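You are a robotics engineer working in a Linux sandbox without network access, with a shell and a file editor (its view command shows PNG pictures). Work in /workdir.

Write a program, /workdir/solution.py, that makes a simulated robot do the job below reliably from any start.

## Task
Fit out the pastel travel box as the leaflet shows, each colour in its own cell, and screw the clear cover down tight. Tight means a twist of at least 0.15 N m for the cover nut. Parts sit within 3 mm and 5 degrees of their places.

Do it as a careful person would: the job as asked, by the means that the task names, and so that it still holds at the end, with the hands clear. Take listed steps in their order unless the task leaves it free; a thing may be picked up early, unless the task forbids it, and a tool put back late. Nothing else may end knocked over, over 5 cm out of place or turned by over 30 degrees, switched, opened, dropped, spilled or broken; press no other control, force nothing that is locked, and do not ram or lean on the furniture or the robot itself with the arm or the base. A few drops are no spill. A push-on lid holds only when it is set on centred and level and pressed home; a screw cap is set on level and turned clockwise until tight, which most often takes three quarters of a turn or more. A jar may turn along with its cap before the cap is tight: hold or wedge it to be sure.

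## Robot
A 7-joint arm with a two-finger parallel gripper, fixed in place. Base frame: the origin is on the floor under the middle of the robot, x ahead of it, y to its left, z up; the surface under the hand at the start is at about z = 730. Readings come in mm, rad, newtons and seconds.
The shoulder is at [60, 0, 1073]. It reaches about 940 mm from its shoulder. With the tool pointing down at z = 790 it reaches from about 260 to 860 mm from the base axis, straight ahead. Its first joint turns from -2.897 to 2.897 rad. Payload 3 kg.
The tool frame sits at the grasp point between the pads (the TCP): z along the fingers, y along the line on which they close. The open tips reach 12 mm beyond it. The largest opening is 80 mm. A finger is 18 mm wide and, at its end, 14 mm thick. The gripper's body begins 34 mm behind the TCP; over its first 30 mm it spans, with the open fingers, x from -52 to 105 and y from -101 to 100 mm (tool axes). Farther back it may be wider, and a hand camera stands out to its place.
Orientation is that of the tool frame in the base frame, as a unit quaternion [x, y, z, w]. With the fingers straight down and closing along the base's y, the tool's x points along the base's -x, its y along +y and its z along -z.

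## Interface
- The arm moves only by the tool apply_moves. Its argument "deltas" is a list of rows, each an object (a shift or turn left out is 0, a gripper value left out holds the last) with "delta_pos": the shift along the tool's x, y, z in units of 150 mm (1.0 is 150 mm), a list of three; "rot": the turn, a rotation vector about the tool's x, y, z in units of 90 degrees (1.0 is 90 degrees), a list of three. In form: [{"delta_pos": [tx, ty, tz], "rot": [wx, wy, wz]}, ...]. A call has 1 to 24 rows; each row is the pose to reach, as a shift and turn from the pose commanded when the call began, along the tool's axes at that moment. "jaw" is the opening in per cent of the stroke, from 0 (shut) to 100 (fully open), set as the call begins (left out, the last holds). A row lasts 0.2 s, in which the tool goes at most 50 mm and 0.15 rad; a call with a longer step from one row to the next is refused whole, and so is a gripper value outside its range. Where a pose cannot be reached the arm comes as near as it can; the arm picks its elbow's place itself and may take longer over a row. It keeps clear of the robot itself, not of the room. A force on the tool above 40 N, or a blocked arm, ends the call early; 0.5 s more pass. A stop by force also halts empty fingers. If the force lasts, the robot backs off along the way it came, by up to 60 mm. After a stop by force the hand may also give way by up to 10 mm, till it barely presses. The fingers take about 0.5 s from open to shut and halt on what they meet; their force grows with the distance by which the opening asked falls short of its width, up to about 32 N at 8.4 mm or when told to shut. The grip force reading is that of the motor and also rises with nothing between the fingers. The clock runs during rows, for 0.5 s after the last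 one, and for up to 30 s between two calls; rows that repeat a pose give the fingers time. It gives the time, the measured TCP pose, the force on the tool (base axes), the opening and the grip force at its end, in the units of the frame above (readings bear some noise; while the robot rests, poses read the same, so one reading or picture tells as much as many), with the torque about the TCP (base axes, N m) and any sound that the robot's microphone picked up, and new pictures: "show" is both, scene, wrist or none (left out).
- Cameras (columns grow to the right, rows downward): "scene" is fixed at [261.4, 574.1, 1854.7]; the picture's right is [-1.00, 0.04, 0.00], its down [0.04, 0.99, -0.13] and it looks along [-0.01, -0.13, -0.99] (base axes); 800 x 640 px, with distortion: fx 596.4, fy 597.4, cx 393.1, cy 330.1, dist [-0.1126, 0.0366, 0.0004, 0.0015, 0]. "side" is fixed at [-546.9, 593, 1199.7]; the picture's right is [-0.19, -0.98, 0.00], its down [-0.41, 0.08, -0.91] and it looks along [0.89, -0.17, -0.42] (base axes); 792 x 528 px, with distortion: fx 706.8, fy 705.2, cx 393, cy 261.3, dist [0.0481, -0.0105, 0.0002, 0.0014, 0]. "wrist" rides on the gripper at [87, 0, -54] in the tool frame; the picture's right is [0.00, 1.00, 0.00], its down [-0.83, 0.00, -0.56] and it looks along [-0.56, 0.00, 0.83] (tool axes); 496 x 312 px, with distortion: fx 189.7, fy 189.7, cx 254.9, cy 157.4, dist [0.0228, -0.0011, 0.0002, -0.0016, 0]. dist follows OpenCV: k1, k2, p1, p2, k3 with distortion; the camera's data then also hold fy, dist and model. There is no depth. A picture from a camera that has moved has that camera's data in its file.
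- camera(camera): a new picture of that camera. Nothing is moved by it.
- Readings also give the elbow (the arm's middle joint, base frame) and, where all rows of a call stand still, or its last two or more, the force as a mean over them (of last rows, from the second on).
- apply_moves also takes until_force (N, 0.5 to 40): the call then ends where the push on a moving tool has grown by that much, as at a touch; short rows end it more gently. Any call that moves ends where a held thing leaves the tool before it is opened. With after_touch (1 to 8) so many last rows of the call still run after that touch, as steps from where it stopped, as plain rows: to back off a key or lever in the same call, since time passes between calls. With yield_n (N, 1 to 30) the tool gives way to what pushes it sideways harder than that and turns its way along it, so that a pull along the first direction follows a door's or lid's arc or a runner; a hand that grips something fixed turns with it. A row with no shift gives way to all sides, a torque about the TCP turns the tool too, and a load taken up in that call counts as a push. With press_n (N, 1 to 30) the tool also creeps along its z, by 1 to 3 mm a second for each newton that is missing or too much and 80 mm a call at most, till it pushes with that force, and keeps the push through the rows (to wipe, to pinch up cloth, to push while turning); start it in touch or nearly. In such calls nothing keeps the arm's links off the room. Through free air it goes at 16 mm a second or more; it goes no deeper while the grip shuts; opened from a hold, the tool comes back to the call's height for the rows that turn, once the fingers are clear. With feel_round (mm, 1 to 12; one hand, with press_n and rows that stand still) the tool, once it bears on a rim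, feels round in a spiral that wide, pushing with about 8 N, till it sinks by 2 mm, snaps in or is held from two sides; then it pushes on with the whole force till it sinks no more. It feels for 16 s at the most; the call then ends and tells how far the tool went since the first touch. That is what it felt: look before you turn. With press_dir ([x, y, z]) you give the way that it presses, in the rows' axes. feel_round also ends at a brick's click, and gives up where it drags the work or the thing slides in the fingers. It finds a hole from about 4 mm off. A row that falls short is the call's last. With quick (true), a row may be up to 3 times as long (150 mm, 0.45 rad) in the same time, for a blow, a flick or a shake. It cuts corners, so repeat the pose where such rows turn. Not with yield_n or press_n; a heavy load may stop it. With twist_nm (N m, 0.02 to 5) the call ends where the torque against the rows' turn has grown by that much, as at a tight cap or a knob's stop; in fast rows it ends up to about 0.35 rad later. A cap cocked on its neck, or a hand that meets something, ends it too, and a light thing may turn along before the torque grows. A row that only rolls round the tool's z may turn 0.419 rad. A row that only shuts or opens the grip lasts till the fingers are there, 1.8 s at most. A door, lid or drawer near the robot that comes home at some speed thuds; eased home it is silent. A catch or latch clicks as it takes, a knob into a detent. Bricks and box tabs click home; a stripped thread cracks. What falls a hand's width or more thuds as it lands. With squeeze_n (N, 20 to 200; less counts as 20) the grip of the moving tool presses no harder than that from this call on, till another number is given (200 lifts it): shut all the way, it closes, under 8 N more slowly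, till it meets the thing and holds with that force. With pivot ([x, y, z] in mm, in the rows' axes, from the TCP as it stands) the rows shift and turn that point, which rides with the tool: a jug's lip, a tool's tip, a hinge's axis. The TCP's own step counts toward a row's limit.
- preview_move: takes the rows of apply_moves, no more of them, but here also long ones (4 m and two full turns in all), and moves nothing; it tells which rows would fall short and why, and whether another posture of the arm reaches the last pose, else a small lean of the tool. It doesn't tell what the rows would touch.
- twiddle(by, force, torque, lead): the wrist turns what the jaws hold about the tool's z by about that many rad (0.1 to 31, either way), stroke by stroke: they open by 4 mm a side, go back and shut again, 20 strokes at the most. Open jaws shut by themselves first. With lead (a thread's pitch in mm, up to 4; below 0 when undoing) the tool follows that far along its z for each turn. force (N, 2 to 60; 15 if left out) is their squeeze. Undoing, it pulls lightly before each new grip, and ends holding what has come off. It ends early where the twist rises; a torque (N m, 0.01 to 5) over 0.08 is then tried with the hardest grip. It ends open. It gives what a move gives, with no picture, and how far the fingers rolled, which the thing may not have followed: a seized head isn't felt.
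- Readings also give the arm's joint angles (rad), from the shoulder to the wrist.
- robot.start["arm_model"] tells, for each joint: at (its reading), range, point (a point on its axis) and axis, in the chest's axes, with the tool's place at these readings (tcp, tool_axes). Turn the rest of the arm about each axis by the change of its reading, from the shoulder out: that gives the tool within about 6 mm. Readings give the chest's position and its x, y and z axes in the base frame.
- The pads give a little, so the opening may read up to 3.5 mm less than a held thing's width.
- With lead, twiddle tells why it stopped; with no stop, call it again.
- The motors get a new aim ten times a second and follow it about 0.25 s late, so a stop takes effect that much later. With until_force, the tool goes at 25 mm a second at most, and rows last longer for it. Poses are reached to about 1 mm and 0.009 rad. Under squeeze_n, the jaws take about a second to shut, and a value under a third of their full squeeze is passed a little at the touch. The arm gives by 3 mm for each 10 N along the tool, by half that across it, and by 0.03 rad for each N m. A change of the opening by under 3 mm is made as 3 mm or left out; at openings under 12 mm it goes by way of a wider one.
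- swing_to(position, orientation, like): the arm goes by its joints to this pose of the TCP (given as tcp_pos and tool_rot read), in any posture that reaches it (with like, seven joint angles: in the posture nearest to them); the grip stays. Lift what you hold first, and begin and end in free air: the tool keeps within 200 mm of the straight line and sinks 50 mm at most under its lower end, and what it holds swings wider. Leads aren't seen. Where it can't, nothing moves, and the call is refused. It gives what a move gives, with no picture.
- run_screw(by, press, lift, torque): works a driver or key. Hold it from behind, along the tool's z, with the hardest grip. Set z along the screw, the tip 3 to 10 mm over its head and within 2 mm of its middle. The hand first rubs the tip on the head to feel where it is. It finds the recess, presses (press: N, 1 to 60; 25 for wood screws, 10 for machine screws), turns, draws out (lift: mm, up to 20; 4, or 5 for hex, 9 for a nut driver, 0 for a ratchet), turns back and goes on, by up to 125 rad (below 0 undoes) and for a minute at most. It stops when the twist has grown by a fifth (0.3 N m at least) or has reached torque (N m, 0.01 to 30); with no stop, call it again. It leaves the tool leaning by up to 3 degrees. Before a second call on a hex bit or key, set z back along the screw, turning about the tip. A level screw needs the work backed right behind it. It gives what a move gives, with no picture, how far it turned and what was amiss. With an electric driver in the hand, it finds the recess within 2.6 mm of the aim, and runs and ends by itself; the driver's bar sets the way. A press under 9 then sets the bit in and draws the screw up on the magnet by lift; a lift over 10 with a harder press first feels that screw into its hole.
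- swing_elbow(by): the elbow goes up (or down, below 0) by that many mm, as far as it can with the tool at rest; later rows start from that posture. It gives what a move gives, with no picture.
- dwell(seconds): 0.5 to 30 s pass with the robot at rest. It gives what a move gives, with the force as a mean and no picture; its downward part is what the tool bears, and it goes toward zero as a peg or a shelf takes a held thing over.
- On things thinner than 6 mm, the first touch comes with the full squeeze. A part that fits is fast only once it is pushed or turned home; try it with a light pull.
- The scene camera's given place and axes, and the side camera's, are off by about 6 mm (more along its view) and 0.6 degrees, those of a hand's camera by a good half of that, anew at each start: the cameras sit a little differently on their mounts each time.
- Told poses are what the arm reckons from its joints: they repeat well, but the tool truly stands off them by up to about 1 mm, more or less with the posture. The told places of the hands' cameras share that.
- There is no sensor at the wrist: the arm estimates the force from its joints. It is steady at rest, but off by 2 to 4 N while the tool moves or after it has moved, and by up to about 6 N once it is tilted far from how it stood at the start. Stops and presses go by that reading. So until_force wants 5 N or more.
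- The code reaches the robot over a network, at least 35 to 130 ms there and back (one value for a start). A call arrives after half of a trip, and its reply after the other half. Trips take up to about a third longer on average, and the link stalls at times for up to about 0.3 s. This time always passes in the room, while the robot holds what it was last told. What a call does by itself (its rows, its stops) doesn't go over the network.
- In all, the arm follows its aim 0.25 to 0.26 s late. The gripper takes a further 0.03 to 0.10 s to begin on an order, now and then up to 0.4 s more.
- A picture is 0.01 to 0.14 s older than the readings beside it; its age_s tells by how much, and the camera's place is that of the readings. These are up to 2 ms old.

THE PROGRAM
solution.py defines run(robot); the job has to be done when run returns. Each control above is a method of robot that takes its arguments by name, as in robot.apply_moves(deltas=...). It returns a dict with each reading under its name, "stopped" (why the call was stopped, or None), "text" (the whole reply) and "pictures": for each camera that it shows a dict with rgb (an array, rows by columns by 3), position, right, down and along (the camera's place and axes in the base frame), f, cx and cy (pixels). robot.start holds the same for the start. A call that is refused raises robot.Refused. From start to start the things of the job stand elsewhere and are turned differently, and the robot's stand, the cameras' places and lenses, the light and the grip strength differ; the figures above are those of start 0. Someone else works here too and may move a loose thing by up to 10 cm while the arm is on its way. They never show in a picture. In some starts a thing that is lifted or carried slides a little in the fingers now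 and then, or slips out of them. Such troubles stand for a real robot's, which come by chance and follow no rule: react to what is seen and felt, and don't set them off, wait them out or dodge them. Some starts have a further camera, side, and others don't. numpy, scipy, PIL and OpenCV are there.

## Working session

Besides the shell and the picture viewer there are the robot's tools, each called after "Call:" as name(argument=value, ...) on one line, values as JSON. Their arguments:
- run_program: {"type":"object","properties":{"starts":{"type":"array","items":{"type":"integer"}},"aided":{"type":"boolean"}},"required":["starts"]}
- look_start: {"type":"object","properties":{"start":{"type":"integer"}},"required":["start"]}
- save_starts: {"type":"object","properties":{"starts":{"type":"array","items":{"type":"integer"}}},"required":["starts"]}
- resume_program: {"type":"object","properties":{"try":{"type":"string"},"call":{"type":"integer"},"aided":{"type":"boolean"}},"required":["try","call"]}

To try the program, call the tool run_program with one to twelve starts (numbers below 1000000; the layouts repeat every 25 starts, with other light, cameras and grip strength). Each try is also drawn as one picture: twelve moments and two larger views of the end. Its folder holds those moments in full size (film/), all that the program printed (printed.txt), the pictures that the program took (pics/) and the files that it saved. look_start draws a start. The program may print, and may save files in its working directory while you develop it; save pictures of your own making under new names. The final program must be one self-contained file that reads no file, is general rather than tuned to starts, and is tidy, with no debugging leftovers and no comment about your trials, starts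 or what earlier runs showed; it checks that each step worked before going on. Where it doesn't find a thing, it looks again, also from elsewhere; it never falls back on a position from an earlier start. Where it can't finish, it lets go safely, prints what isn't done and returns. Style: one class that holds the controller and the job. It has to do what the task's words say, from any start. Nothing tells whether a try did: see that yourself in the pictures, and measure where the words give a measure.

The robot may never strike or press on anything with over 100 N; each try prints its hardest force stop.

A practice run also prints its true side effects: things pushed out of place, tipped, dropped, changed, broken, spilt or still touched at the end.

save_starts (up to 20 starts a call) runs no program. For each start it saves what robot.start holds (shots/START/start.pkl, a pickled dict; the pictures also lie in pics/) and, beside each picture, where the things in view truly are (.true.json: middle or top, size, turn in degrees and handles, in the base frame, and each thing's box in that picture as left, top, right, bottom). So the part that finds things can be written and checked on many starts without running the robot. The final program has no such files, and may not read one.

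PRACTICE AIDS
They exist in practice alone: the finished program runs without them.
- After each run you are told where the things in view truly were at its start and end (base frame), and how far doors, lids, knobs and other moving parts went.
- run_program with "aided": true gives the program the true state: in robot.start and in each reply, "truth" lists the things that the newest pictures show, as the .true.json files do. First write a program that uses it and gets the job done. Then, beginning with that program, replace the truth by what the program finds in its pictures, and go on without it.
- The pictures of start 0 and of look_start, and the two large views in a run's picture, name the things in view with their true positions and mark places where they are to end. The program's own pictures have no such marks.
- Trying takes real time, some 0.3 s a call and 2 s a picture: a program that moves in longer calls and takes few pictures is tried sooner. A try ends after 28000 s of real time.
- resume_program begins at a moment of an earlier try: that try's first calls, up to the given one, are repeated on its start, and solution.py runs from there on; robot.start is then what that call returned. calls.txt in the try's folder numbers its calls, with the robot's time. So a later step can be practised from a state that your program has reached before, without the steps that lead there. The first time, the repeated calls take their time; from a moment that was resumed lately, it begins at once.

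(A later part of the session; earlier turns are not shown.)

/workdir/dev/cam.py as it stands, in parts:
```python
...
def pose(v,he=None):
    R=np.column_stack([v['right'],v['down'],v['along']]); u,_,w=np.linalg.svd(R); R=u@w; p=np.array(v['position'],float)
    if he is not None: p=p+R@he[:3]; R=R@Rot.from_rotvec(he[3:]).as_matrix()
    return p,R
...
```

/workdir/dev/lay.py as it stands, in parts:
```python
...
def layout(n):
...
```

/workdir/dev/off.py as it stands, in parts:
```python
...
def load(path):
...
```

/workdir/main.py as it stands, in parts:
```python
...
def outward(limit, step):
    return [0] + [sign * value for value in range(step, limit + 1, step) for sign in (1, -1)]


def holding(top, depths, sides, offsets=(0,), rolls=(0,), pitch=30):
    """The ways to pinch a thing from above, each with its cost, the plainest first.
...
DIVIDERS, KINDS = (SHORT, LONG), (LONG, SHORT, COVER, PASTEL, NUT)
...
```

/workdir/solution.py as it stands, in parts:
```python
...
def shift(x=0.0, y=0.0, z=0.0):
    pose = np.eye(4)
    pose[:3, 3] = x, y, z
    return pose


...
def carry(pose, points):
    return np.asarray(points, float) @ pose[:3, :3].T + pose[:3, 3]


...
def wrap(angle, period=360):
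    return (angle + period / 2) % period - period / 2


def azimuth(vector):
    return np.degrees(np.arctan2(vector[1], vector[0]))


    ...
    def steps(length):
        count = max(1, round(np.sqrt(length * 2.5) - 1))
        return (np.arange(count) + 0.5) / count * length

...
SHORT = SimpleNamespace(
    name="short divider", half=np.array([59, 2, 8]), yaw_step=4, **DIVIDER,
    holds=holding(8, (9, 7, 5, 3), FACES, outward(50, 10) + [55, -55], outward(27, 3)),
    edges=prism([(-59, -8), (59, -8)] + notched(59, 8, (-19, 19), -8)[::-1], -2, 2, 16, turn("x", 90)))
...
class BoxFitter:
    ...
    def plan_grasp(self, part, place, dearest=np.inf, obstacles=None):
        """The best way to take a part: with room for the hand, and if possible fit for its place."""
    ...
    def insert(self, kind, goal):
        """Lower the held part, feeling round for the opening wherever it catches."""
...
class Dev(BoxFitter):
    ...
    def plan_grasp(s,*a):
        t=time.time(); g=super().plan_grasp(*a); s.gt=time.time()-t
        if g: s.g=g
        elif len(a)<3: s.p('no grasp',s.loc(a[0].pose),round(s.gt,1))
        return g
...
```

```bash
cd /workdir && cat src/h_job.py dev/log.py dev/rs.sh dev/mk.sh dev/last.sh dev/tr.sh dev/sm.py dev/lay.py dev/ed.py dev/sh.py dev/d.sh
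```

```text
    # ---- the job ----

    def present(self, step):
        """Bring the held part just over its place; give the tool pose that seats it."""
        def goal():
            pose = self.seat(step.kind, self.grip, step.place)
            if pose is None:
                raise Trouble(f"the {step.kind.name} does not sit well in the fingers")
            return pose

        def above(height):
            pose = goal()
            sunk = (self.box @ step.place - pose @ self.grip)[2, 3]
            return shift(z=step.kind.entry + height + sunk) @ pose

        turning = 1.5 if step.kind is COVER else 0.3
        self.measure_grip(self.watch_box(lambda: above(50)), (3, 0.4, 3, 0.3, 4, turning))
        for _ in range(3):
            if self.measure_grip(self.watch_box(lambda: above(0), 1), (2, 0.4, 2, 0.3, 3, turning)) < 2:
                break
        self.move(above(-4))
        return goal()

    def insert(self, kind, goal):
        """Lower the held part, feeling round for the opening wherever it catches."""
        for reach in (0, 1.2, 1.2, 2, 2, 3):
            if reach:
                part, angles = self.aim @ self.grip, np.radians(np.arange(22) * 50)
                radii = reach * np.minimum(1, 0.3 + np.arange(22) / 14)
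                sway = 0 if kind is NUT else np.degrees(0.7 / kind.half[0])
                path = [nudge((r * np.cos(a), r * np.sin(a), -2, 0, 0, sway * r * np.sin(a * 0.45)))
                        for a, r in zip(angles, radii)] + [shift(z=-2)]
                self.follow([part @ row @ inv(self.grip) for row in path])
            stopped = self.move(shift(z=goal[2, 3] - self.aim[2, 3] - 3) @ self.aim, 4, until_force=6)
            if self.width < 1.5:
                raise Trouble(f"the {kind.name} left the fingers")
            if not stopped or self.tool[2, 3] - goal[2, 3] < kind.slack:
                return
        self.move(shift(z=goal[2, 3] + kind.entry + 10 - self.aim[2, 3]) @ self.aim, 5)
        raise Trouble(f"the {kind.name} does not go in")

    def press(self, step, along):
        """Push on a divider's top with the shut fingers; give how far it stands proud."""
        poses = [self.box @ step.place @ shift(along, 0, 8) @ turn("z", yaw) @ DOWN @ shift(z=-TIP) for yaw in (0, 180)]
        pose = min(filter(self.reaches, poses), key=lambda p: abs(self.attitude(p)[2] - self.attitude(self.aim)[2]))
        self.travel(shift(z=28) @ pose, jaw=0)
        self.move(shift(z=14) @ pose)
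        self.move(shift(z=-4) @ pose, 2.5, until_force=8)
        proud = self.tool[2, 3] - pose[2, 3]
        self.move(shift(z=28) @ pose)
        return proud

    def view_place(self, step):
        yaw = azimuth((inv(self.bench) @ self.aim)[:3, 0])
        return self.watch_box(lambda: self.vantage((self.box @ step.place)[:3, 3], yaw, 110 + step.kind.half[0] / 2))

    def deviation(self, step, view):
        """A part's pose relative to its place."""
        hiding = [solid for solid in self.fixtures() if norm((solid[0] - self.box @ step.place)[:3, 3]) > 1]
        turning = min(4, 120 / step.kind.half[0])
        pose, quality = self.fit(step.kind, self.box @ step.place, [view], (3, 3, 0.5, 0.3, 0.3, turning), hiding)
        if quality < 0.27:
            raise Trouble(f"the {step.kind.name} is not in its place")
        return inv(self.box @ step.place) @ pose

    def align(self, step):
        """Check a pastel in its cell, and draw it to the middle under the finger tips if it lies off."""
        for distance, angle in ((1.7, 3), (1.7, 3), (2, 3.5), (2.4, 4)):
            error = self.deviation(step, self.view_place(step))
            if norm(error[:2, 3]) < distance and abs(azimuth(error[:3, 0])) < angle:
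                return
            top = self.box @ step.place @ shift(z=9.5)
            start = top @ shift(*error[:2, 3]) @ turn("z", azimuth(error[:3, 0]))
            touch = self.fingertip([shift(z=1.5) @ top], self.fixtures(), (90, 270))
            if touch is None:
                break
            self.drag(start @ touch, top @ touch)
        raise Trouble(f"the {step.colour} pastel does not lie straight")

    def tighten(self, step):
        """Turn a nut on its stud down till it is tight."""
        def over(height):
            bearing = self.attitude(self.box @ step.place @ DOWN)[1]
            return shift(*carry(self.box @ step.place, UP * height)) @ turn("z", bearing + 180) @ DOWN

        proud = 5
        for _ in range(8):
            view = self.watch_box(lambda: over(55), 4, jaw=NUT.opening / 0.8)
            nut, quality = self.fit(NUT, self.box @ step.place @ shift(z=proud), [view], (0.3, 0.3, 3, 0, 0, 0))
            if quality < 0.3:
                raise Trouble("the nut is not on its stud")
            proud = (nut - self.box @ step.place)[2, 3]
            self.move(over(30))
            self.move(over(max(proud, 0) + 8.5), 5, until_force=8)
            reply = self.note(self.robot.twiddle(by=25, force=15, torque=0.22, lead=1))
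            self.aim = self.tool.copy()
            self.rise(45)
            if "twist" in (reply["stopped"] or "") and abs(reply["fingers rolled"]) < 1.5 and proud < 2:
                return
        raise Trouble("the nut does not get tight")

    def choose(self, step):
        """The loose part for a step; of several, the one nearest to the leaflet."""
        parts = [part for part in self.parts if part.kind is step.kind and part.colour == step.colour]
        if not parts:
            raise Trouble(f"the {step.colour or ''} {step.kind.name} is not to be seen")
        return min(parts, key=lambda part: gaps([(part.pose, np.ones(3))], moved(self.bench, LEAFLET.solids)).min())

    def bring(self, step, part):
        """Fetch a part and put it in its place."""
        kind = step.kind
        for _ in range(4):
            self.make_way(part, step.place)
            if self.take(part, step.place):
                break
            if kind in DIVIDERS and abs(self.grip[1, 2]) > 0.7:
                self.stand_up()
            else:
                self.park()
        else:
            raise Trouble(f"there is no good grip on the {kind.name}")
        goal = self.present(step)
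        if kind is PASTEL:
            self.move(goal, 4, until_force=6)
        else:
            self.insert(kind, goal)
        part.pose = self.box @ step.place
        self.release(kind.opening)

    def install(self, step):
        kind, part = step.kind, self.choose(step)
        self.bring(step, part)
        if kind is NUT:
            self.tighten(step)
        if kind in DIVIDERS and max(abs(self.press(step, sign * kind.half[0] * 0.7)) for sign in (1, -1)) > 2:
            raise Trouble(f"the {kind.name} is not home")
        if kind is PASTEL:
            self.align(step)
        elif norm(self.deviation(step, self.view_place(step))[:3, 3]) > 3:
            raise Trouble(f"the {kind.name} is not in its place")
        self.parts = [other for other in self.parts if other is not part]
        step.done = True

    def recover(self):
        """Empty the hand and find out anew where things are."""
        if self.held and self.width > 1.5:
            self.rise(30)
            self.regain_box()
            self.park()
        self.held = self.grip = None
        self.set_jaws(min(80, self.width + 8))
        self.rise(60)
        self.regain_box()
        self.survey()

    def work(self):
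        self.find_box()
        self.survey()
        for step in self.steps:
            for attempt in range(3):
                try:
                    if attempt:
                        self.recover()
                    self.install(step)
                    break
                except Trouble as trouble:
                    self.last = trouble
            else:
                return


def run(robot):
    BoxFitter(robot).work()


import pickle, time, traceback
np.set_printoptions(precision=1,suppress=True,linewidth=200)
class Dev(BoxFitter):
    def __init__(s,robot):
        s.log=[]; s.tag=''; s.t0=time.time(); s.time=0; s.calls=0; s.dbg=open('dbg.txt','w',buffering=1); s.states=[]; s.depth=0; super().__init__(robot); s.calls=0
    def p(s,*a): print(f'{s.calls:4d} {s.time:6.1f}',' '*s.depth,*a,file=s.dbg)
    def note(s,r):
        s.time=r['time_s']; s.reply=r; s.calls+=1; super().note(r)
        snd=[l for l in r['text'].split('\n') if 'sound' in l.lower()]
        if s.bench is not None and (r['stopped'] or snd or 'strokes' in r): s.p('STOP' if r['stopped'] else 'note',s.inb(s.tool),'F',s.box[:3,:3].T@s.force,'w',s.width,(r['stopped'] or '')[:90],snd or '',r.get('fingers rolled',''))
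        return r
    def look(s,camera='wrist'):
        o=s.robot.camera(camera=camera); s.calls+=1; p=o['pictures'][camera]; v=s.view_of(p,camera=='wrist'); v.n=len(s.log)
        s.log.append(dict(p,tool=s.tool,width=s.width,cam=camera,tag=s.tag,truth=o.get('truth'),time=s.time,box=s.box,grip=s.grip,held=s.held and s.held.kind.name,done=[t.done for t in s.steps])); return v
    def fmt(s,L): return f"[{L[0,3]:.1f} {L[1,3]:.1f} {L[2,3]:.1f} | {azimuth(L[:3,0]):.1f} p{np.degrees(np.arcsin(np.clip(L[2,0],-1,1))):.1f} r{np.degrees(np.arctan2(L[2,1],abs(L[2,2]))):.1f}]"
    def loc(s,T): return s.fmt(inv(s.bench)@T)
    def inb(s,T): return s.fmt(inv(s.box)@T)
    def save(s):
        pickle.dump(dict(log=s.log,box=s.box,bench=s.bench,lens=s.lens,white=s.white,start={k:v for k,v in s.robot.start.items() if k!='pictures'}),open('log.pkl','wb'))
    def snap(s):
        s.states.append(dict(call=s.calls,box=s.box,bench=s.bench,lens=s.lens,white=s.white,aim=s.aim,done=[t.done for t in s.steps],parts=[(p.kind.name,p.colour,p.pose,p.quality) for p in s.parts]))
        pickle.dump(s.states,open('states.pkl','wb'))
    def fit(s,kind,pose,views,*a,**k):
        r=super().fit(kind,pose,views,*a,**k); s.q0=getattr(s,'q',0); s.q=r[1]; return r
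    def settle(s,g):
        e=inv(g)@s.tool; c=s.calls; super().settle(g)
        if s.calls>c and (norm(e[:3,3])>2 or abs(s.joints[2])>.6): s.p('settle',s.loc(g),e[:3,3],rotation_of(e),s.joints)
    def find_box(s):
        super().find_box(); s.p('box',s.loc(s.box),'lens',s.lens[:3,3],rotation_of(s.lens))
    def survey(s):
        s.tag='survey'; super().survey(); s.p('survey',len(s.parts),'to pic',len(s.log)-1)
        for p in s.parts: s.p('   ',p.colour or p.kind.name,round(p.quality,2),s.loc(p.pose))
    def plan_grasp(s,*a):
        t=time.time(); g=super().plan_grasp(*a); s.gt=time.time()-t
        if g: s.g=g
        elif len(a)<3: s.p('no grasp',s.loc(a[0].pose),round(s.gt,1))
        return g
    def drag(s,a,b):
        s.p('drag',s.loc(a),'->',s.loc(b)); return super().drag(a,b)
    def locate(s,part,views):
        try: super().locate(part,views)
        finally: s.p('locate',[v.n for v in views],part.colour or '',s.loc(part.pose),round(part.quality,2))
    def take(s,part,place):
        s.tag='take'
        try: return super().take(part,place)
        finally:
            if hasattr(s,'g'): s.p('take',s.loc(s.g.tool),f'gap {s.g.gap:.1f} cost {s.g.cost:.1f} direct {s.g.direct} t {s.gt:.1f} w {s.width}',s.fmt(s.grip) if s.held else '')
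    def fit_box(s,pose,view,spread):
        p,q=super().fit_box(pose,view,spread); s.p('box',[view.n],s.fmt(inv(s.box)@p),round(s.q0,2),round(s.q,2),'LOW'*int(q<.3)); return p,q
    def measure_grip(s,view,*a):
        r=super().measure_grip(view,*a); s.p('grip',view.n,s.fmt(s.grip),round(s.q0,2),round(s.q,2),round(r,1)); return r
    def present(s,step):
        s.tag='present'; g=super().present(step); s.p('goal',s.inb(g),'off',s.fmt(inv(g)@s.tool)); return g
    def press(s,*a):
        r=super().press(*a); s.p('proud',round(r,1)); return r
    def deviation(s,step,view):
        s.tag='inspect'; r=np.eye(4)
        try: r=super().deviation(step,view); return r
        finally: s.p('inspect',view.n,s.fmt(r),round(s.q,2))
    def restore(s,S):
        s.box,s.bench,s.lens,s.white,s.aim=(np.array(S[k]) for k in ('box','bench','lens','white','aim'))
        for t,d in zip(s.steps,S['done']): t.done=d
        s.parts=[SimpleNamespace(kind=[k for k in KINDS if k.name==n][0],colour=c,pose=np.array(p),quality=q) for n,c,p,q in S['parts']]
    def rise(s,h):
        s.p('rise from',s.loc(s.tool),'aim',s.loc(s.aim),s.force); super().rise(h)
    def set_down(s,pose):
        s.p('set down',s.loc(pose)); super().set_down(pose)
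    def install(s,step):
        s.snap(); s.p('==',s.steps.index(step) if False else [t is step for t in s.steps].index(True),step.colour or step.kind.name,f'real {time.time()-s.t0:.0f}'); s.depth=2
        try: super().install(step)
        except Trouble as t: s.p('TROUBLE',t); raise
        finally: s.depth=0
    def regain_box(s):
        b=s.box; super().regain_box(); s.p('regain',len(s.log)-1,s.fmt(inv(b)@s.box))
    def recover(s):
        s.p('== recover'); s.tag='recover'
        try: super().recover()
        except Trouble as t: s.p('TROUBLE',t); raise
def run(robot):
    s=Dev(robot)
    try: s.work()
    except Exception: s.p(traceback.format_exc()); raise
    finally: s.save(); print('done',sum(t.done for t in s.steps),'real',round(time.time()-s.t0))
#!/bin/bash
# rs.sh run index 'python statements using s'
cd /workdir; python dev/st.py $1 $2 > /tmp/state.py; printf 'def JOB(s):\n    %s\n' "$3" >> /tmp/state.py; dev/mk.sh dev/log.py /tmp/state.py dev/x9.py; python -c "import solution"
#!/bin/bash
# mk.sh [dev files...] : builds main.py from src and solution.py = main + dev files
cd /workdir; cat src/*.py > main.py; cat main.py "$@" > solution.py
#!/bin/bash
d=$(ls -d /workdir/runs/* | tail -1); echo $d; sed 's/stopped in row \([0-9]*\): the force on the tool changed.*/row \1/; s/^.\{12\}//' $d/dbg.txt | grep -v "${1:-XXX}" | cut -c1-140 | head -${2:-60}
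#!/bin/bash
# tr.sh prefix : troubles per run
for d in /workdir/runs/$1_*; do echo "# $(basename $d)"; awk '/== [0-9]/{s=$4" "$5} /TROUBLE|sound|Error|left the/{sub(/ +TROUBLE/,""); print "  ["s"]",substr($0,1,150)}' $d/dbg.txt; done
import sys,re,glob
for p in sorted(glob.glob('/workdir/runs/'+sys.argv[1]+'_*'),key=lambda p:int(p.split('start')[1])):
    out=[];cur=None;pres=False
    for l in open(p+'/dbg.txt'):
        w=l.split()
        if len(w)>3 and w[2]=='==' and w[3]!='recover': cur=[w[3],0,'']; out.append(cur); pres=False
        elif cur and len(w)>3:
            if w[2]=='goal': pres=True
            elif w[2]=='STOP' and pres and 'twist' not in l: cur[1]+=1
            elif w[2] in('proud','box'): pres=False; cur[1]-=(w[2]=='proud' and not cur[2]); cur[2]=cur[2] or (' ' if w[2]=='proud' else '')
            elif w[2]=='inspect':
                m=re.search(r'\[(\S+) (\S+) (\S+) \| (\S+)',l); e=[float(x) for x in m.groups()]
                if (e[0]**2+e[1]**2)**.5>float(sys.argv[2]) or abs(e[3])>2 or float(w[-1])<.4: cur[2]=f'({e[0]},{e[1]},{e[3]}° q{w[-1]})'
            elif w[2]=='TROUBLE': cur[2]+='!'
            elif w[2] in('set','shove'): cur[2]+=w[2][:2]
    print(p.split('start')[1],' '.join(f"{n}{'w'*max(0,k-1)}{e.strip()}" for n,k,e in out if k>1 or e.strip()))
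import sys; sys.path.insert(0,'/workdir/dev')
from off import *
def layout(n):
    T=[]
    for m in (n,n+25):
        for p in glob.glob(f'/workdir/shots/{m}/pics/*.true.json'):
            J=json.load(open(p)); J=J if isinstance(J,list) else J.get('things',J)
            for t in J:
                c=t.get('centre') or t.get('middle')
                if m==n and c and not any(u['name']==t['name'] and norm(np.subtract(u['c'],c))<8 for u in T): T.append(dict(t,c=c))
    S=pickle.load(open(f'/workdir/shots/{n}/start.pkl','rb')); f=BoxFitter(SimpleNamespace(start=S))
    b=[t for t in T if 'box' in t['name']][0]; B=shift(*b['c'][:2],738.4)@turn('z',b['yaw'])
    if B[:3,1]@(B[:3,3]-f.shoulder)<0: B=B@turn('z',180)
    f.box=f.bench=B@shift(0,10)
    for t in T:
        k=KN.get(t['name'].replace('jumbo ',''))
        if k:
            P=shift(*t['c'])@turn('z',t['yaw']); tilt=t.get('tilt',0)
            if k is not PASTEL and tilt>45: P=P@turn('x',90)
            if tilt<3 or tilt>80: z=abs(P[2,:3])@k.half; P[2,3]=738.4+z-(8.3 if P[2,3]-z<734 else 0)
            f.parts.append(SimpleNamespace(kind=k,pose=P,colour=None,tilt=tilt))
    return f
if __name__=='__main__':
  for n in range(25):
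    f=layout(n); out=[]
    for p in f.parts:
        if p.kind is PASTEL: continue
        x,y,z=carry(inv(f.bench),p.pose[:3,3])
        if min(abs(y-118),abs(y+119),abs(y+155))<1.6 and abs(wrap(azimuth((inv(f.bench)@p.pose)[:3,0]),180))<1.5: continue
        g=f.plan_grasp(p,f.steps[0 if p.kind is SHORT else 3].place)
        if g is None or g.cost>2.5 or p.tilt>5: out.append(f"{p.kind.name[:1]}({x:.0f},{y:.0f},{wrap(azimuth((inv(f.bench)@p.pose)[:3,0]),180):.0f}° t{p.tilt} R{norm((p.pose[:3,3]-f.shoulder)[:2]):.0f}) {g and round(g.cost,1)}")
    print(n,sum(p.kind is not PASTEL for p in f.parts),*out)
def sub(path,old,new,n=1):
    path='/workdir/'+path; s=open(path).read(); assert old in s,(path,old); open(path,'w').write(s.replace(old,new) if n==0 else s.replace(old,new,n))
def between(path,a,b,new):
    path='/workdir/'+path; s=open(path).read(); i=s.index(a); j=s.index(b,i+1) if b else len(s); open(path,'w').write(s[:i]+new+s[j:])
import sys,pickle; sys.path.insert(0,'/workdir/dev')
from sheet import sheet
L=pickle.load(open(sys.argv[1]+'/log.pkl','rb'))['log']; idx=eval(sys.argv[2]); cols=int(sys.argv[3]); sc=float(sys.argv[4])
sheet([L[i]['rgb'] for i in idx],'/tmp/a.png',cols,sc,[f"{i} {L[i].get('tag','')}" for i in idx])
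#!/bin/bash
# d.sh run [from-pattern] [lines]
grep -v '^.\{12\}     [a-z]' /workdir/runs/$1/dbg.txt | sed 's/stopped in row \([0-9]*\): the force on the tool changed.*/row \1/' | cut -c1-150 | awk -v p="$2" 'f||$0~p{f=1;print}' | head -${3:-60}
```

```bash
cd /workdir && ls runs | tail -20 && ls runs/023_start1 && cat dev/sheet.py dev/st.py dev/x9.py && sed -n 1,60p runs/027_*/dbg.txt | cut -c1-170
```

```text
015_start0
016_start0
017_start0
018_start0
019_start0
020_start0
021_start0
022_start0
023_start1
023_start2
023_start3
023_start4
023_start5
023_start6
023_start7
023_start8
024_start6
025_start5
026_start5
027_start5
calls.txt
dbg.txt
film
film.png
log.pkl
pics
printed.txt
solution.py
states.pkl
import pickle,sys,numpy as np,cv2
from PIL import Image
def sheet(ims,out,cols=3,sc=1.3,labels=None):
    o=[]
    for k,im in enumerate(ims):
        im=cv2.resize(im,None,fx=sc,fy=sc,interpolation=cv2.INTER_CUBIC)
        if labels: cv2.putText(im,str(labels[k]),(5,16),0,.5,(255,255,0),1)
        o.append(im)
    h=max(i.shape[0] for i in o); w=max(i.shape[1] for i in o)
    o=[np.pad(i,((0,h-i.shape[0]),(0,w-i.shape[1]),(0,0))) for i in o]
    while len(o)%cols: o.append(o[0]*0)
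    Image.fromarray(np.vstack([np.hstack(o[i:i+cols]) for i in range(0,len(o),cols)])).save(out)
if __name__=='__main__':
    L=pickle.load(open(sys.argv[1],'rb')); idx=eval(sys.argv[2]); cols=int(sys.argv[3]); sc=float(sys.argv[4])
    sheet([L[i]['rgb'] for i in idx],'/tmp/a.png',cols,sc,[f"{i} {L[i].get('tag','')}" for i in idx])
# st.py run index -> prints STATE=... for a resume
import sys,pickle,numpy as np
S=pickle.load(open('/workdir/runs/'+sys.argv[1]+'/states.pkl','rb'))[int(sys.argv[2])]
def c(x):
    if isinstance(x,np.ndarray): return x.tolist()
    if isinstance(x,(list,tuple)): return [c(y) for y in x]
    if isinstance(x,np.generic): return x.item()
    return x
print('\nSTATE=',{k:c(v) for k,v in S.items()}); print('call',S['call'],'done',sum(S['done']),file=sys.stderr)

def run(robot):
    s=Dev(robot); s.restore(STATE)
    try: JOB(s)
    except Exception: s.p(traceback.format_exc()[-200:].replace('\n',' ')); print('failed')
    finally: s.save()
   0  171.6  == 2 short divider real 0
   0  171.6    no grasp [-431.4 132.2 0.8 | 64.6 p4.9 r-86.3] 0.1
   2  174.7    locate [0]  [-432.1 132.4 0.1 | 64.8 p4.7 r-84.2] 0.58
   4  178.6    locate [1] brown [-515.9 2.9 1.1 | 76.3 p0.0 r-0.0] 0.7
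   6  179.8    locate [1, 2] brown [-515.8 3.1 1.0 | 76.2 p-0.0 r-0.0] 0.7
  10  185.1    take [-516.4 0.9 15.4 | -103.7 p-10.0 r-0.0] gap 10.3 cost 0.8 direct True t 0.0 w 18.2 [0.8 -0.0 14.4 | 180.0 p10.0 r0.0]
  10  185.1    set down [-320.0 -90.0 9.5 | 76.3 p0.0 r0.0]
  13  190.7    STOP [-320.0 -92.4 23.9 | -103.4 p-10.1 r-0.2] F [ 1.6 -0.6  1.8] w 18.2 stopped in row 5: the force on the tool changed by as much as was asked; the comma
  15  193.2    no grasp [-432.1 132.4 0.1 | 64.8 p4.7 r-84.2] 0.1
  17  195.4    locate [3]  [-432.1 132.4 -0.2 | 64.3 p5.3 r-82.6] 0.59
  17  195.4    drag [-434.6 136.0 16.2 | 124.3 p20.0 r0.0] -> [-512.6 -26.2 16.2 | 124.3 p20.0 r0.0]
  21  206.8    STOP [-434.6 135.5 18.8 | 124.4 p20.0 r0.3] F [ 1.3 -1.1  1.1] w 0.0 stopped in row 7: the force on the tool changed by as much as was asked; the commanded
  23  212.3    rise from [-511.8 -24.5 6.7 | 124.2 p20.1 r0.2] aim [-511.8 -24.5 6.7 | 124.2 p20.1 r0.2] [ 2.8 -4.6  5.5]
  26  218.2    settle [-535.6 -36.9 95.5 | 15.6 p0.0 r0.0] [-1.1  1.1  3.6] [-0.3  0.  -0.1] [ 0.7  1.1  0.3  1.1 -0.3  1.1 -0.9]
  27  218.2    locate [4]  [-510.1 -29.8 -0.2 | 64.3 p5.3 r-82.6] 0.59
  27  218.2    take [-504.0 -14.0 11.8 | 65.6 p15.2 r7.6] gap 2.8 cost 5.6 direct False t 0.1 w 40.0 
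  27  218.2    TROUBLE the short divider is not where it was
  27  218.2            ~~~~~~~~~~~~~~^^^^^^^^^^^^   File "solution.py", line 891, in locate     raise Trouble(f"the {part.kind.name} is not where it was") <run_path>.Trou
```

View /workdir/start0/pics/000_scene.png

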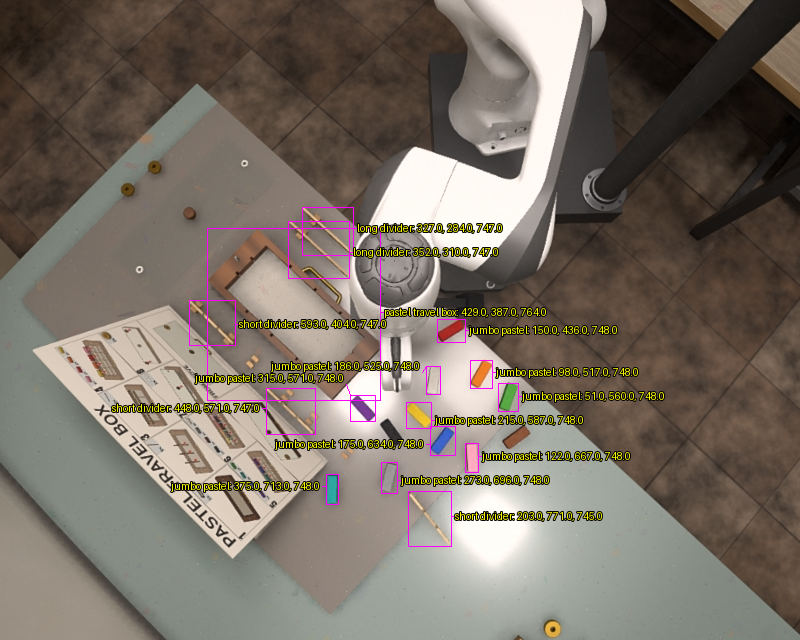

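```bash
cd /workdir && awk '/def pusher/,/def lies_within/' runs/023_start1/solution.py | head -70; cat > /tmp/t1.py <<'E'
import sys; sys.path.insert(0,'/workdir/dev')
from lay import *
for n in (0,5,8,11,12,14,20):
    f=layout(n)
    for p in f.parts:
        if p.kind is not SHORT: continue
        x,y,z=carry(inv(f.bench),p.pose[:3,3])
        if abs(y-118)<1.6: continue
        keep=f.parts; f.parts=[q for q in keep if q is p or q.kind is not SHORT]
        o=[]
        for d in (0,10,15,20,25):
            f.box=f.bench@shift(0,-d); g=f.plan_grasp(p,f.steps[0].place); o.append(g and (round(float(g.cost),1),round(float(g.gap),1)))
        print(n,round(x),round(y),round(wrap(azimuth((inv(f.bench)@p.pose)[:3,0]),180)),o); f.parts=keep
E
dev/mk.sh; python /tmp/t1.py
```

```text
    def pusher(self, point, way, part):
        """A tool pose with the shut fingers' front at a point, and room to push from there; or None."""
        obstacles = self.obstacles(part)
        for pitch, (yaw, front) in product(outward(30, 5), ((0, 9), (180, 9), (90, 14), (270, 14))):
            pose = (shift(*(point - unit(way) * front + UP * 9 * abs(np.sin(np.radians(pitch)))))
                    @ turn("z", azimuth(way) + yaw) @ DOWN @ turn("y", pitch) @ shift(z=-TIP))
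            path = [shift(*(way * t)) @ pose for t in np.linspace(0, 1, 8)]
            if all(map(self.reaches, path)) and self.room(path, 0, obstacles) > 1.2:
                return pose
        return None

    def shove(self, pusher, way):
        """Push with the shut fingers; give how far they got."""
        self.travel(shift(z=45) @ pusher, jaw=0)
        if self.move(pusher, 5, until_force=6) and self.tool[2, 3] > pusher[2, 3] + 3:
            raise Trouble("the fingers met something on their way down")
        self.move(shift(*way) @ pusher, 4, until_force=7)
        distance = (self.tool - pusher)[:3, 3] @ unit(way)
        self.follow([shift(*(UP * up - unit(way) * back)) @ self.aim for back, up in ((2, 0), (6, 0), (8, 10), (8, 45))])
        return distance

    def bring_out(self, part, place):
        """Push a part that the hand cannot get at lengthwise into the open."""
        start, half = part.pose, part.kind.half
        others = self.scenery(part) + moved(self.bench, HOLDERS)
        for distance, sign in product((60, 100, 140, 180), (1, -1)):
            along = sign * unit(start[:3, 0] * (1, 1, 0))
            way, target = along * distance, shift(*along * distance) @ start
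            if gaps([(shift(*way / 2) @ start, half + (distance / 2, 0, 0))], others).min() < 1:
                continue
            pusher = self.pusher(start[:3, 3] - along * (half[0] + 8), way + along * 8, part)
            part.pose = target
            if pusher is not None and self.on_table(part.kind, target) and self.plan_grasp(part, place, 2.5):
                part.pose = shift(*along * max(0, self.shove(pusher, way + along * 8) - 8)) @ start
                return
            part.pose = start

    def on_table(self, kind, pose):
        x, y, _ = carry(inv(self.bench) @ pose, CORNERS * kind.half).T
        return -195 < y.min() and y.max() < 280 and -640 < x.min() and x.max() < 460

    def stand_up(self):
        """Let a divider that is held flat tip off the mat's edge, and push it upright against that edge."""
        part = self.held
        here = carry(inv(self.bench), self.tool[:3, 3])
        down = np.sign((self.tool @ self.grip)[2, 1])
        span = part.kind.half[0]
        spots = sorted(product((-1, 1), np.arange(span - 190, 280 - span, 15)),
                       key=lambda spot: abs(spot[0] * MAT_X - here[0]) / 4 + abs(spot[1]))
        poses = [self.bench @ shift(side * (MAT_X + 3), y, 2) @ turn("z", -90 * side * down) @ turn("x", 90 * down)
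                 for side, y in spots]
        pose = next((p for room in (45, 25, 10) if (p := self.free_pose(poses, room)) is not None), None)
        if pose is None:
            raise Trouble("there is no room at the mat's edge")
        x, y, _ = carry(inv(self.bench), pose[:3, 3])
        self.travel(self.vantage(pose[:3, 3], -90, 150))
        view = self.look()
        edge = self.fit(MAT, self.bench, [view], (2, 0, 0, 0, 0, 0), self.scenery())[0]
        self.measure_grip(view, (3, 0.3, 1, 0.3, 2, 0.3))
        self.set_down(edge @ inv(self.bench) @ pose)
        wall = edge @ shift(np.sign(x) * MAT_X, y, -MAT_STEP) @ turn("z", 90 - 90 * np.sign(x))
        start, way = carry(wall, (20, 0, 1.5)), -17.5 * wall[:3, 0]
        pusher = self.pusher(start, way, part)
        if pusher is None:
            raise Trouble("the hand has no room at the mat's edge")
        self.shove(pusher, way)
        part.pose = wall @ shift(2.5, 0, 8) @ turn("z", 90)

    # ---- the job ----

0 -431 102 -9 [(0.2, 5.6), (0.2, 5.6), (0.2, 5.6), (0.2, 5.6), (0.2, 5.6)]
0 -117 134 0 [None, None, None, None, None]
5 -432 133 65 [(7.0, 5.3), (7.0, 5.3), (7.0, 5.3), (7.0, 5.3), (7.0, 5.3)]
5 -307 116 31 [(0.1, 7.0), (0.1, 7.0), (0.1, 7.0), (0.1, 7.0), (0.1, 7.0)]
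8 -110 91 5 [(5.6, 1.6), (4.6, 1.8), (2.9, 2.1), (0.7, 3.5), (0.7, 3.5)]
11 -113 94 7 [(5.5, 1.2), (4.8, 1.8), (1.9, 2.3), (0.7, 3.4), (0.7, 3.4)]
12 -287 185 -49 [(8.6, 0.8), (8.6, 0.8), (8.6, 0.8), (8.6, 0.8), (8.6, 0.8)]
14 -298 167 -88 [(1.0, 4.2), (1.0, 4.2), (1.0, 4.2), (1.0, 4.2), (1.0, 4.2)]
14 24 92 5 [(5.4, 1.6), (4.6, 1.8), (2.0, 2.7), (0.7, 3.6), (0.7, 3.6)]
20 -376 148 51 [(0.7, 3.6), (0.7, 3.6), (0.7, 3.6), (0.7, 3.6), (0.7, 3.6)]
20 7 87 2 [None, (3.1, 3.0), (3.1, 3.0), (1.0, 2.9), (0.5, 3.1)]
```

```bash
cd /workdir && cat > /tmp/t2.py <<'E'
import sys; sys.path.insert(0,'/workdir/dev')
from lay import *
import main
S=pickle.load(open('/workdir/runs/023_start5/states.pkl','rb'))[2]
f=layout(5); f.box=S['box']; f.bench=S['bench']
f.parts=[SimpleNamespace(kind=[k for k in KINDS if k.name==n][0],colour=c,pose=np.array(p),quality=q) for n,c,p,q in S['parts']]
p=[p for p in f.parts if p.kind is SHORT][0]
print(inv(f.bench)@p.pose, inv(f.bench)@np.r_[f.shoulder,1])
g=f.plan_grasp.__func__.__globals__
for rolls,pitch,offs in (((0,),30,outward(50,10)),(outward(9,3),30,outward(50,10)),(outward(9,3),50,outward(50,10)+[55,-55])):
    g['FLAT_HOLDS']=holding(2,(5,3),[(0,16,0),(180,16,0)],offs,rolls,pitch)
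    r=f.plan_grasp(p,f.steps[0].place)
    print(r and (r.cost,r.gap,(inv(f.bench)@r.tool).round(2),r.grip.round(2)))
E
python /tmp/t2.py; python dev/sh.py runs/027_start5 "[0,3]" 2 1.3
```

```text
[[   0.4    0.1   -0.9 -431.4]
 [   0.9    0.     0.4  132.2]
 [   0.1   -1.    -0.1    0.8]
 [   0.     0.     0.     1. ]] [  52.4 -541.3  334.2    1. ]
None
(np.float64(7.853784729176997), np.float64(3.7530178876238907), array([[   0.3,    0.9,    0.2, -451.7],
       [   0.7,   -0.4,    0.5,   89.8],
       [   0.6,    0. ,   -0.8,   10.8],
       [   0. ,    0. ,    0. ,    1. ]]), array([[ 0.9, -0.5,  0. , 32.9],
       [-0. , -0. , -1. , -0. ],
       [ 0.5,  0.9, -0. , 35. ],
       [ 0. ,  0. ,  0. ,  1. ]]))
(np.float64(7.853784729176997), np.float64(3.7530178876238907), array([[   0.3,    0.9,    0.2, -451.7],
       [   0.7,   -0.4,    0.5,   89.8],
       [   0.6,    0. ,   -0.8,   10.8],
       [   0. ,    0. ,    0. ,    1. ]]), array([[ 0.9, -0.5,  0. , 32.9],
       [-0. , -0. , -1. , -0. ],
       [ 0.5,  0.9, -0. , 35. ],
       [ 0. ,  0. ,  0. ,  1. ]]))
```

View /tmp/a.png

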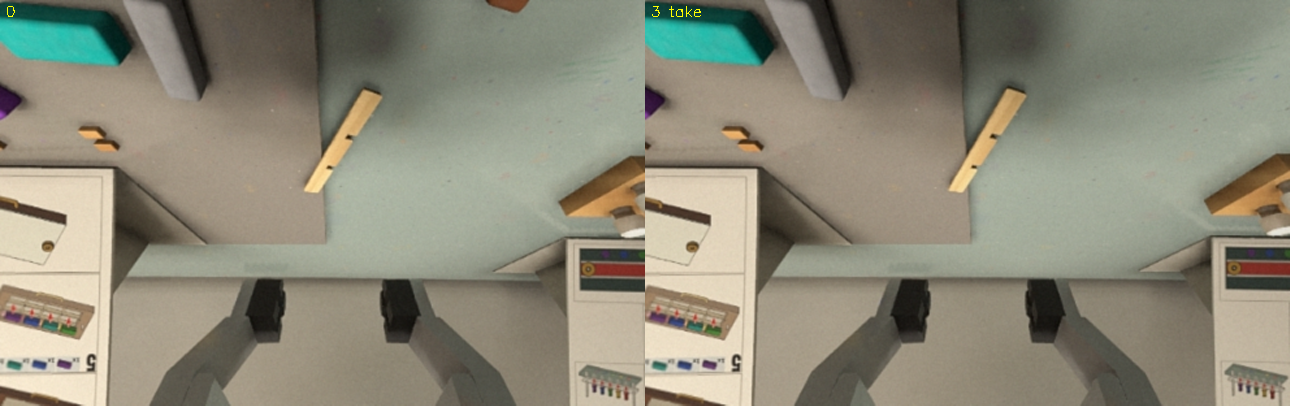

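```bash
cd /workdir && grep -n "twist\|note" runs/023_start1/dbg.txt | cut -c1-230 | head -8; grep twiddle runs/023_start1/calls.txt | cut -c1-400 | tail -2; grep -h " take " runs/023_*/dbg.txt | awk '{for(i=1;i<=NF;i++) if($i=="gap") print $(i+1), $(i+3), $(i+5)}' | sort -n | head -12 | tr '\n' ';'; grep -A12 "== 2 " runs/023_start8/dbg.txt | cut -c1-150
```

```text
317: 697  904.0    note [144.5 -1.4 54.9 | 115.0 p-0.7 r0.0] F [-0.2  1.9  0.5] w 37.4   18.151
697 904.0 s twiddle
0.7 5.5 True;2.1 4.5 True;2.2 3.8 True;2.2 4.6 True;2.3 4.2 True;2.5 2.3 True;2.6 3.7 True;2.7 2.0 True;2.7 3.1 True;2.8 0.4 True;2.8 3.2 True;2.8 3.4 True; 123  172.0  == 2 short divider real 224
 123  172.0    no grasp [-109.1 92.1 8.2 | 5.0 p0.0 r0.1] 15.9
 123  172.0    no grasp [-49.3 97.3 8.2 | 5.0 p0.0 r0.1] 4.3
 123  172.0    no grasp [-9.5 100.8 8.2 | 5.0 p0.0 r0.1] 2.9
 123  172.0    no grasp [-109.1 92.1 8.2 | 5.0 p0.0 r0.1] 7.2
 123  172.0    take [94.3 111.1 21.9 | -0.0 p-0.0 r-18.0] gap 3.4 cost 3.1 direct True t 7.2 w 0.0 
 123  172.0    TROUBLE the hand cannot get at the short divider
 123  172.0  == recover
 128  202.0  regain 44 [-0.5 -0.2 0.0 | 0.0 p0.0 r0.0]
 165  240.0  survey 18 to pic 62
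 165  240.0      long divider 0.62 [-0.3 -119.2 8.5 | -0.0 p0.0 r-0.1]
 165  240.0      long divider 0.58 [30.4 -184.3 8.5 | 1.5 p-0.0 r-0.2]
 165  240.0      short divider 0.56 [-109.0 91.9 8.3 | 5.0 p0.0 r0.1]
--
 165  240.0  == 2 short divider real 309
 165  240.0    no grasp [-109.0 91.9 8.3 | 5.0 p0.0 r0.1] 8.0
 165  240.0    no grasp [-49.2 97.1 8.3 | 5.0 p0.0 r0.1] 3.5
 165  240.0    no grasp [-9.4 100.6 8.3 | 5.0 p0.0 r0.1] 3.4
 165  240.0    no grasp [-109.0 91.9 8.3 | 5.0 p0.0 r0.1] 7.2
 165  240.0    take [94.3 111.1 21.9 | -0.0 p-0.0 r-18.0] gap 3.4 cost 3.1 direct True t 7.2 w 8.1 
 165  240.0    TROUBLE the hand cannot get at the short divider
 165  240.0  == recover
 169  276.1  regain 63 [0.3 0.3 0.0 | 0.0 p0.0 r0.0]
 207  314.2  survey 18 to pic 81
 207  314.2      long divider 0.63 [-0.3 -119.3 8.3 | -0.0 p-0.0 r-0.1]
 207  314.2      long divider 0.57 [30.3 -184.6 8.2 | 1.5 p-0.0 r-0.2]
 207  314.2      short divider 0.47 [-108.8 92.1 8.8 | 4.8 p0.7 r2.9]
--
 207  314.2  == 2 short divider real 386
 209  337.6    locate [82] [-108.7 91.9 8.0 | 5.2 p-0.0 r0.0] 0.58
 209  337.6    no grasp [-108.7 91.9 8.0 | 5.2 p-0.0 r0.0] 6.4
 209  337.6    take [-103.8 90.6 23.8 | 4.8 p0.7 r-5.9] gap 0.7 cost 5.5 direct True t 6.4 w 12.9 
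 209  337.6    TROUBLE the hand cannot get at the short divider
```

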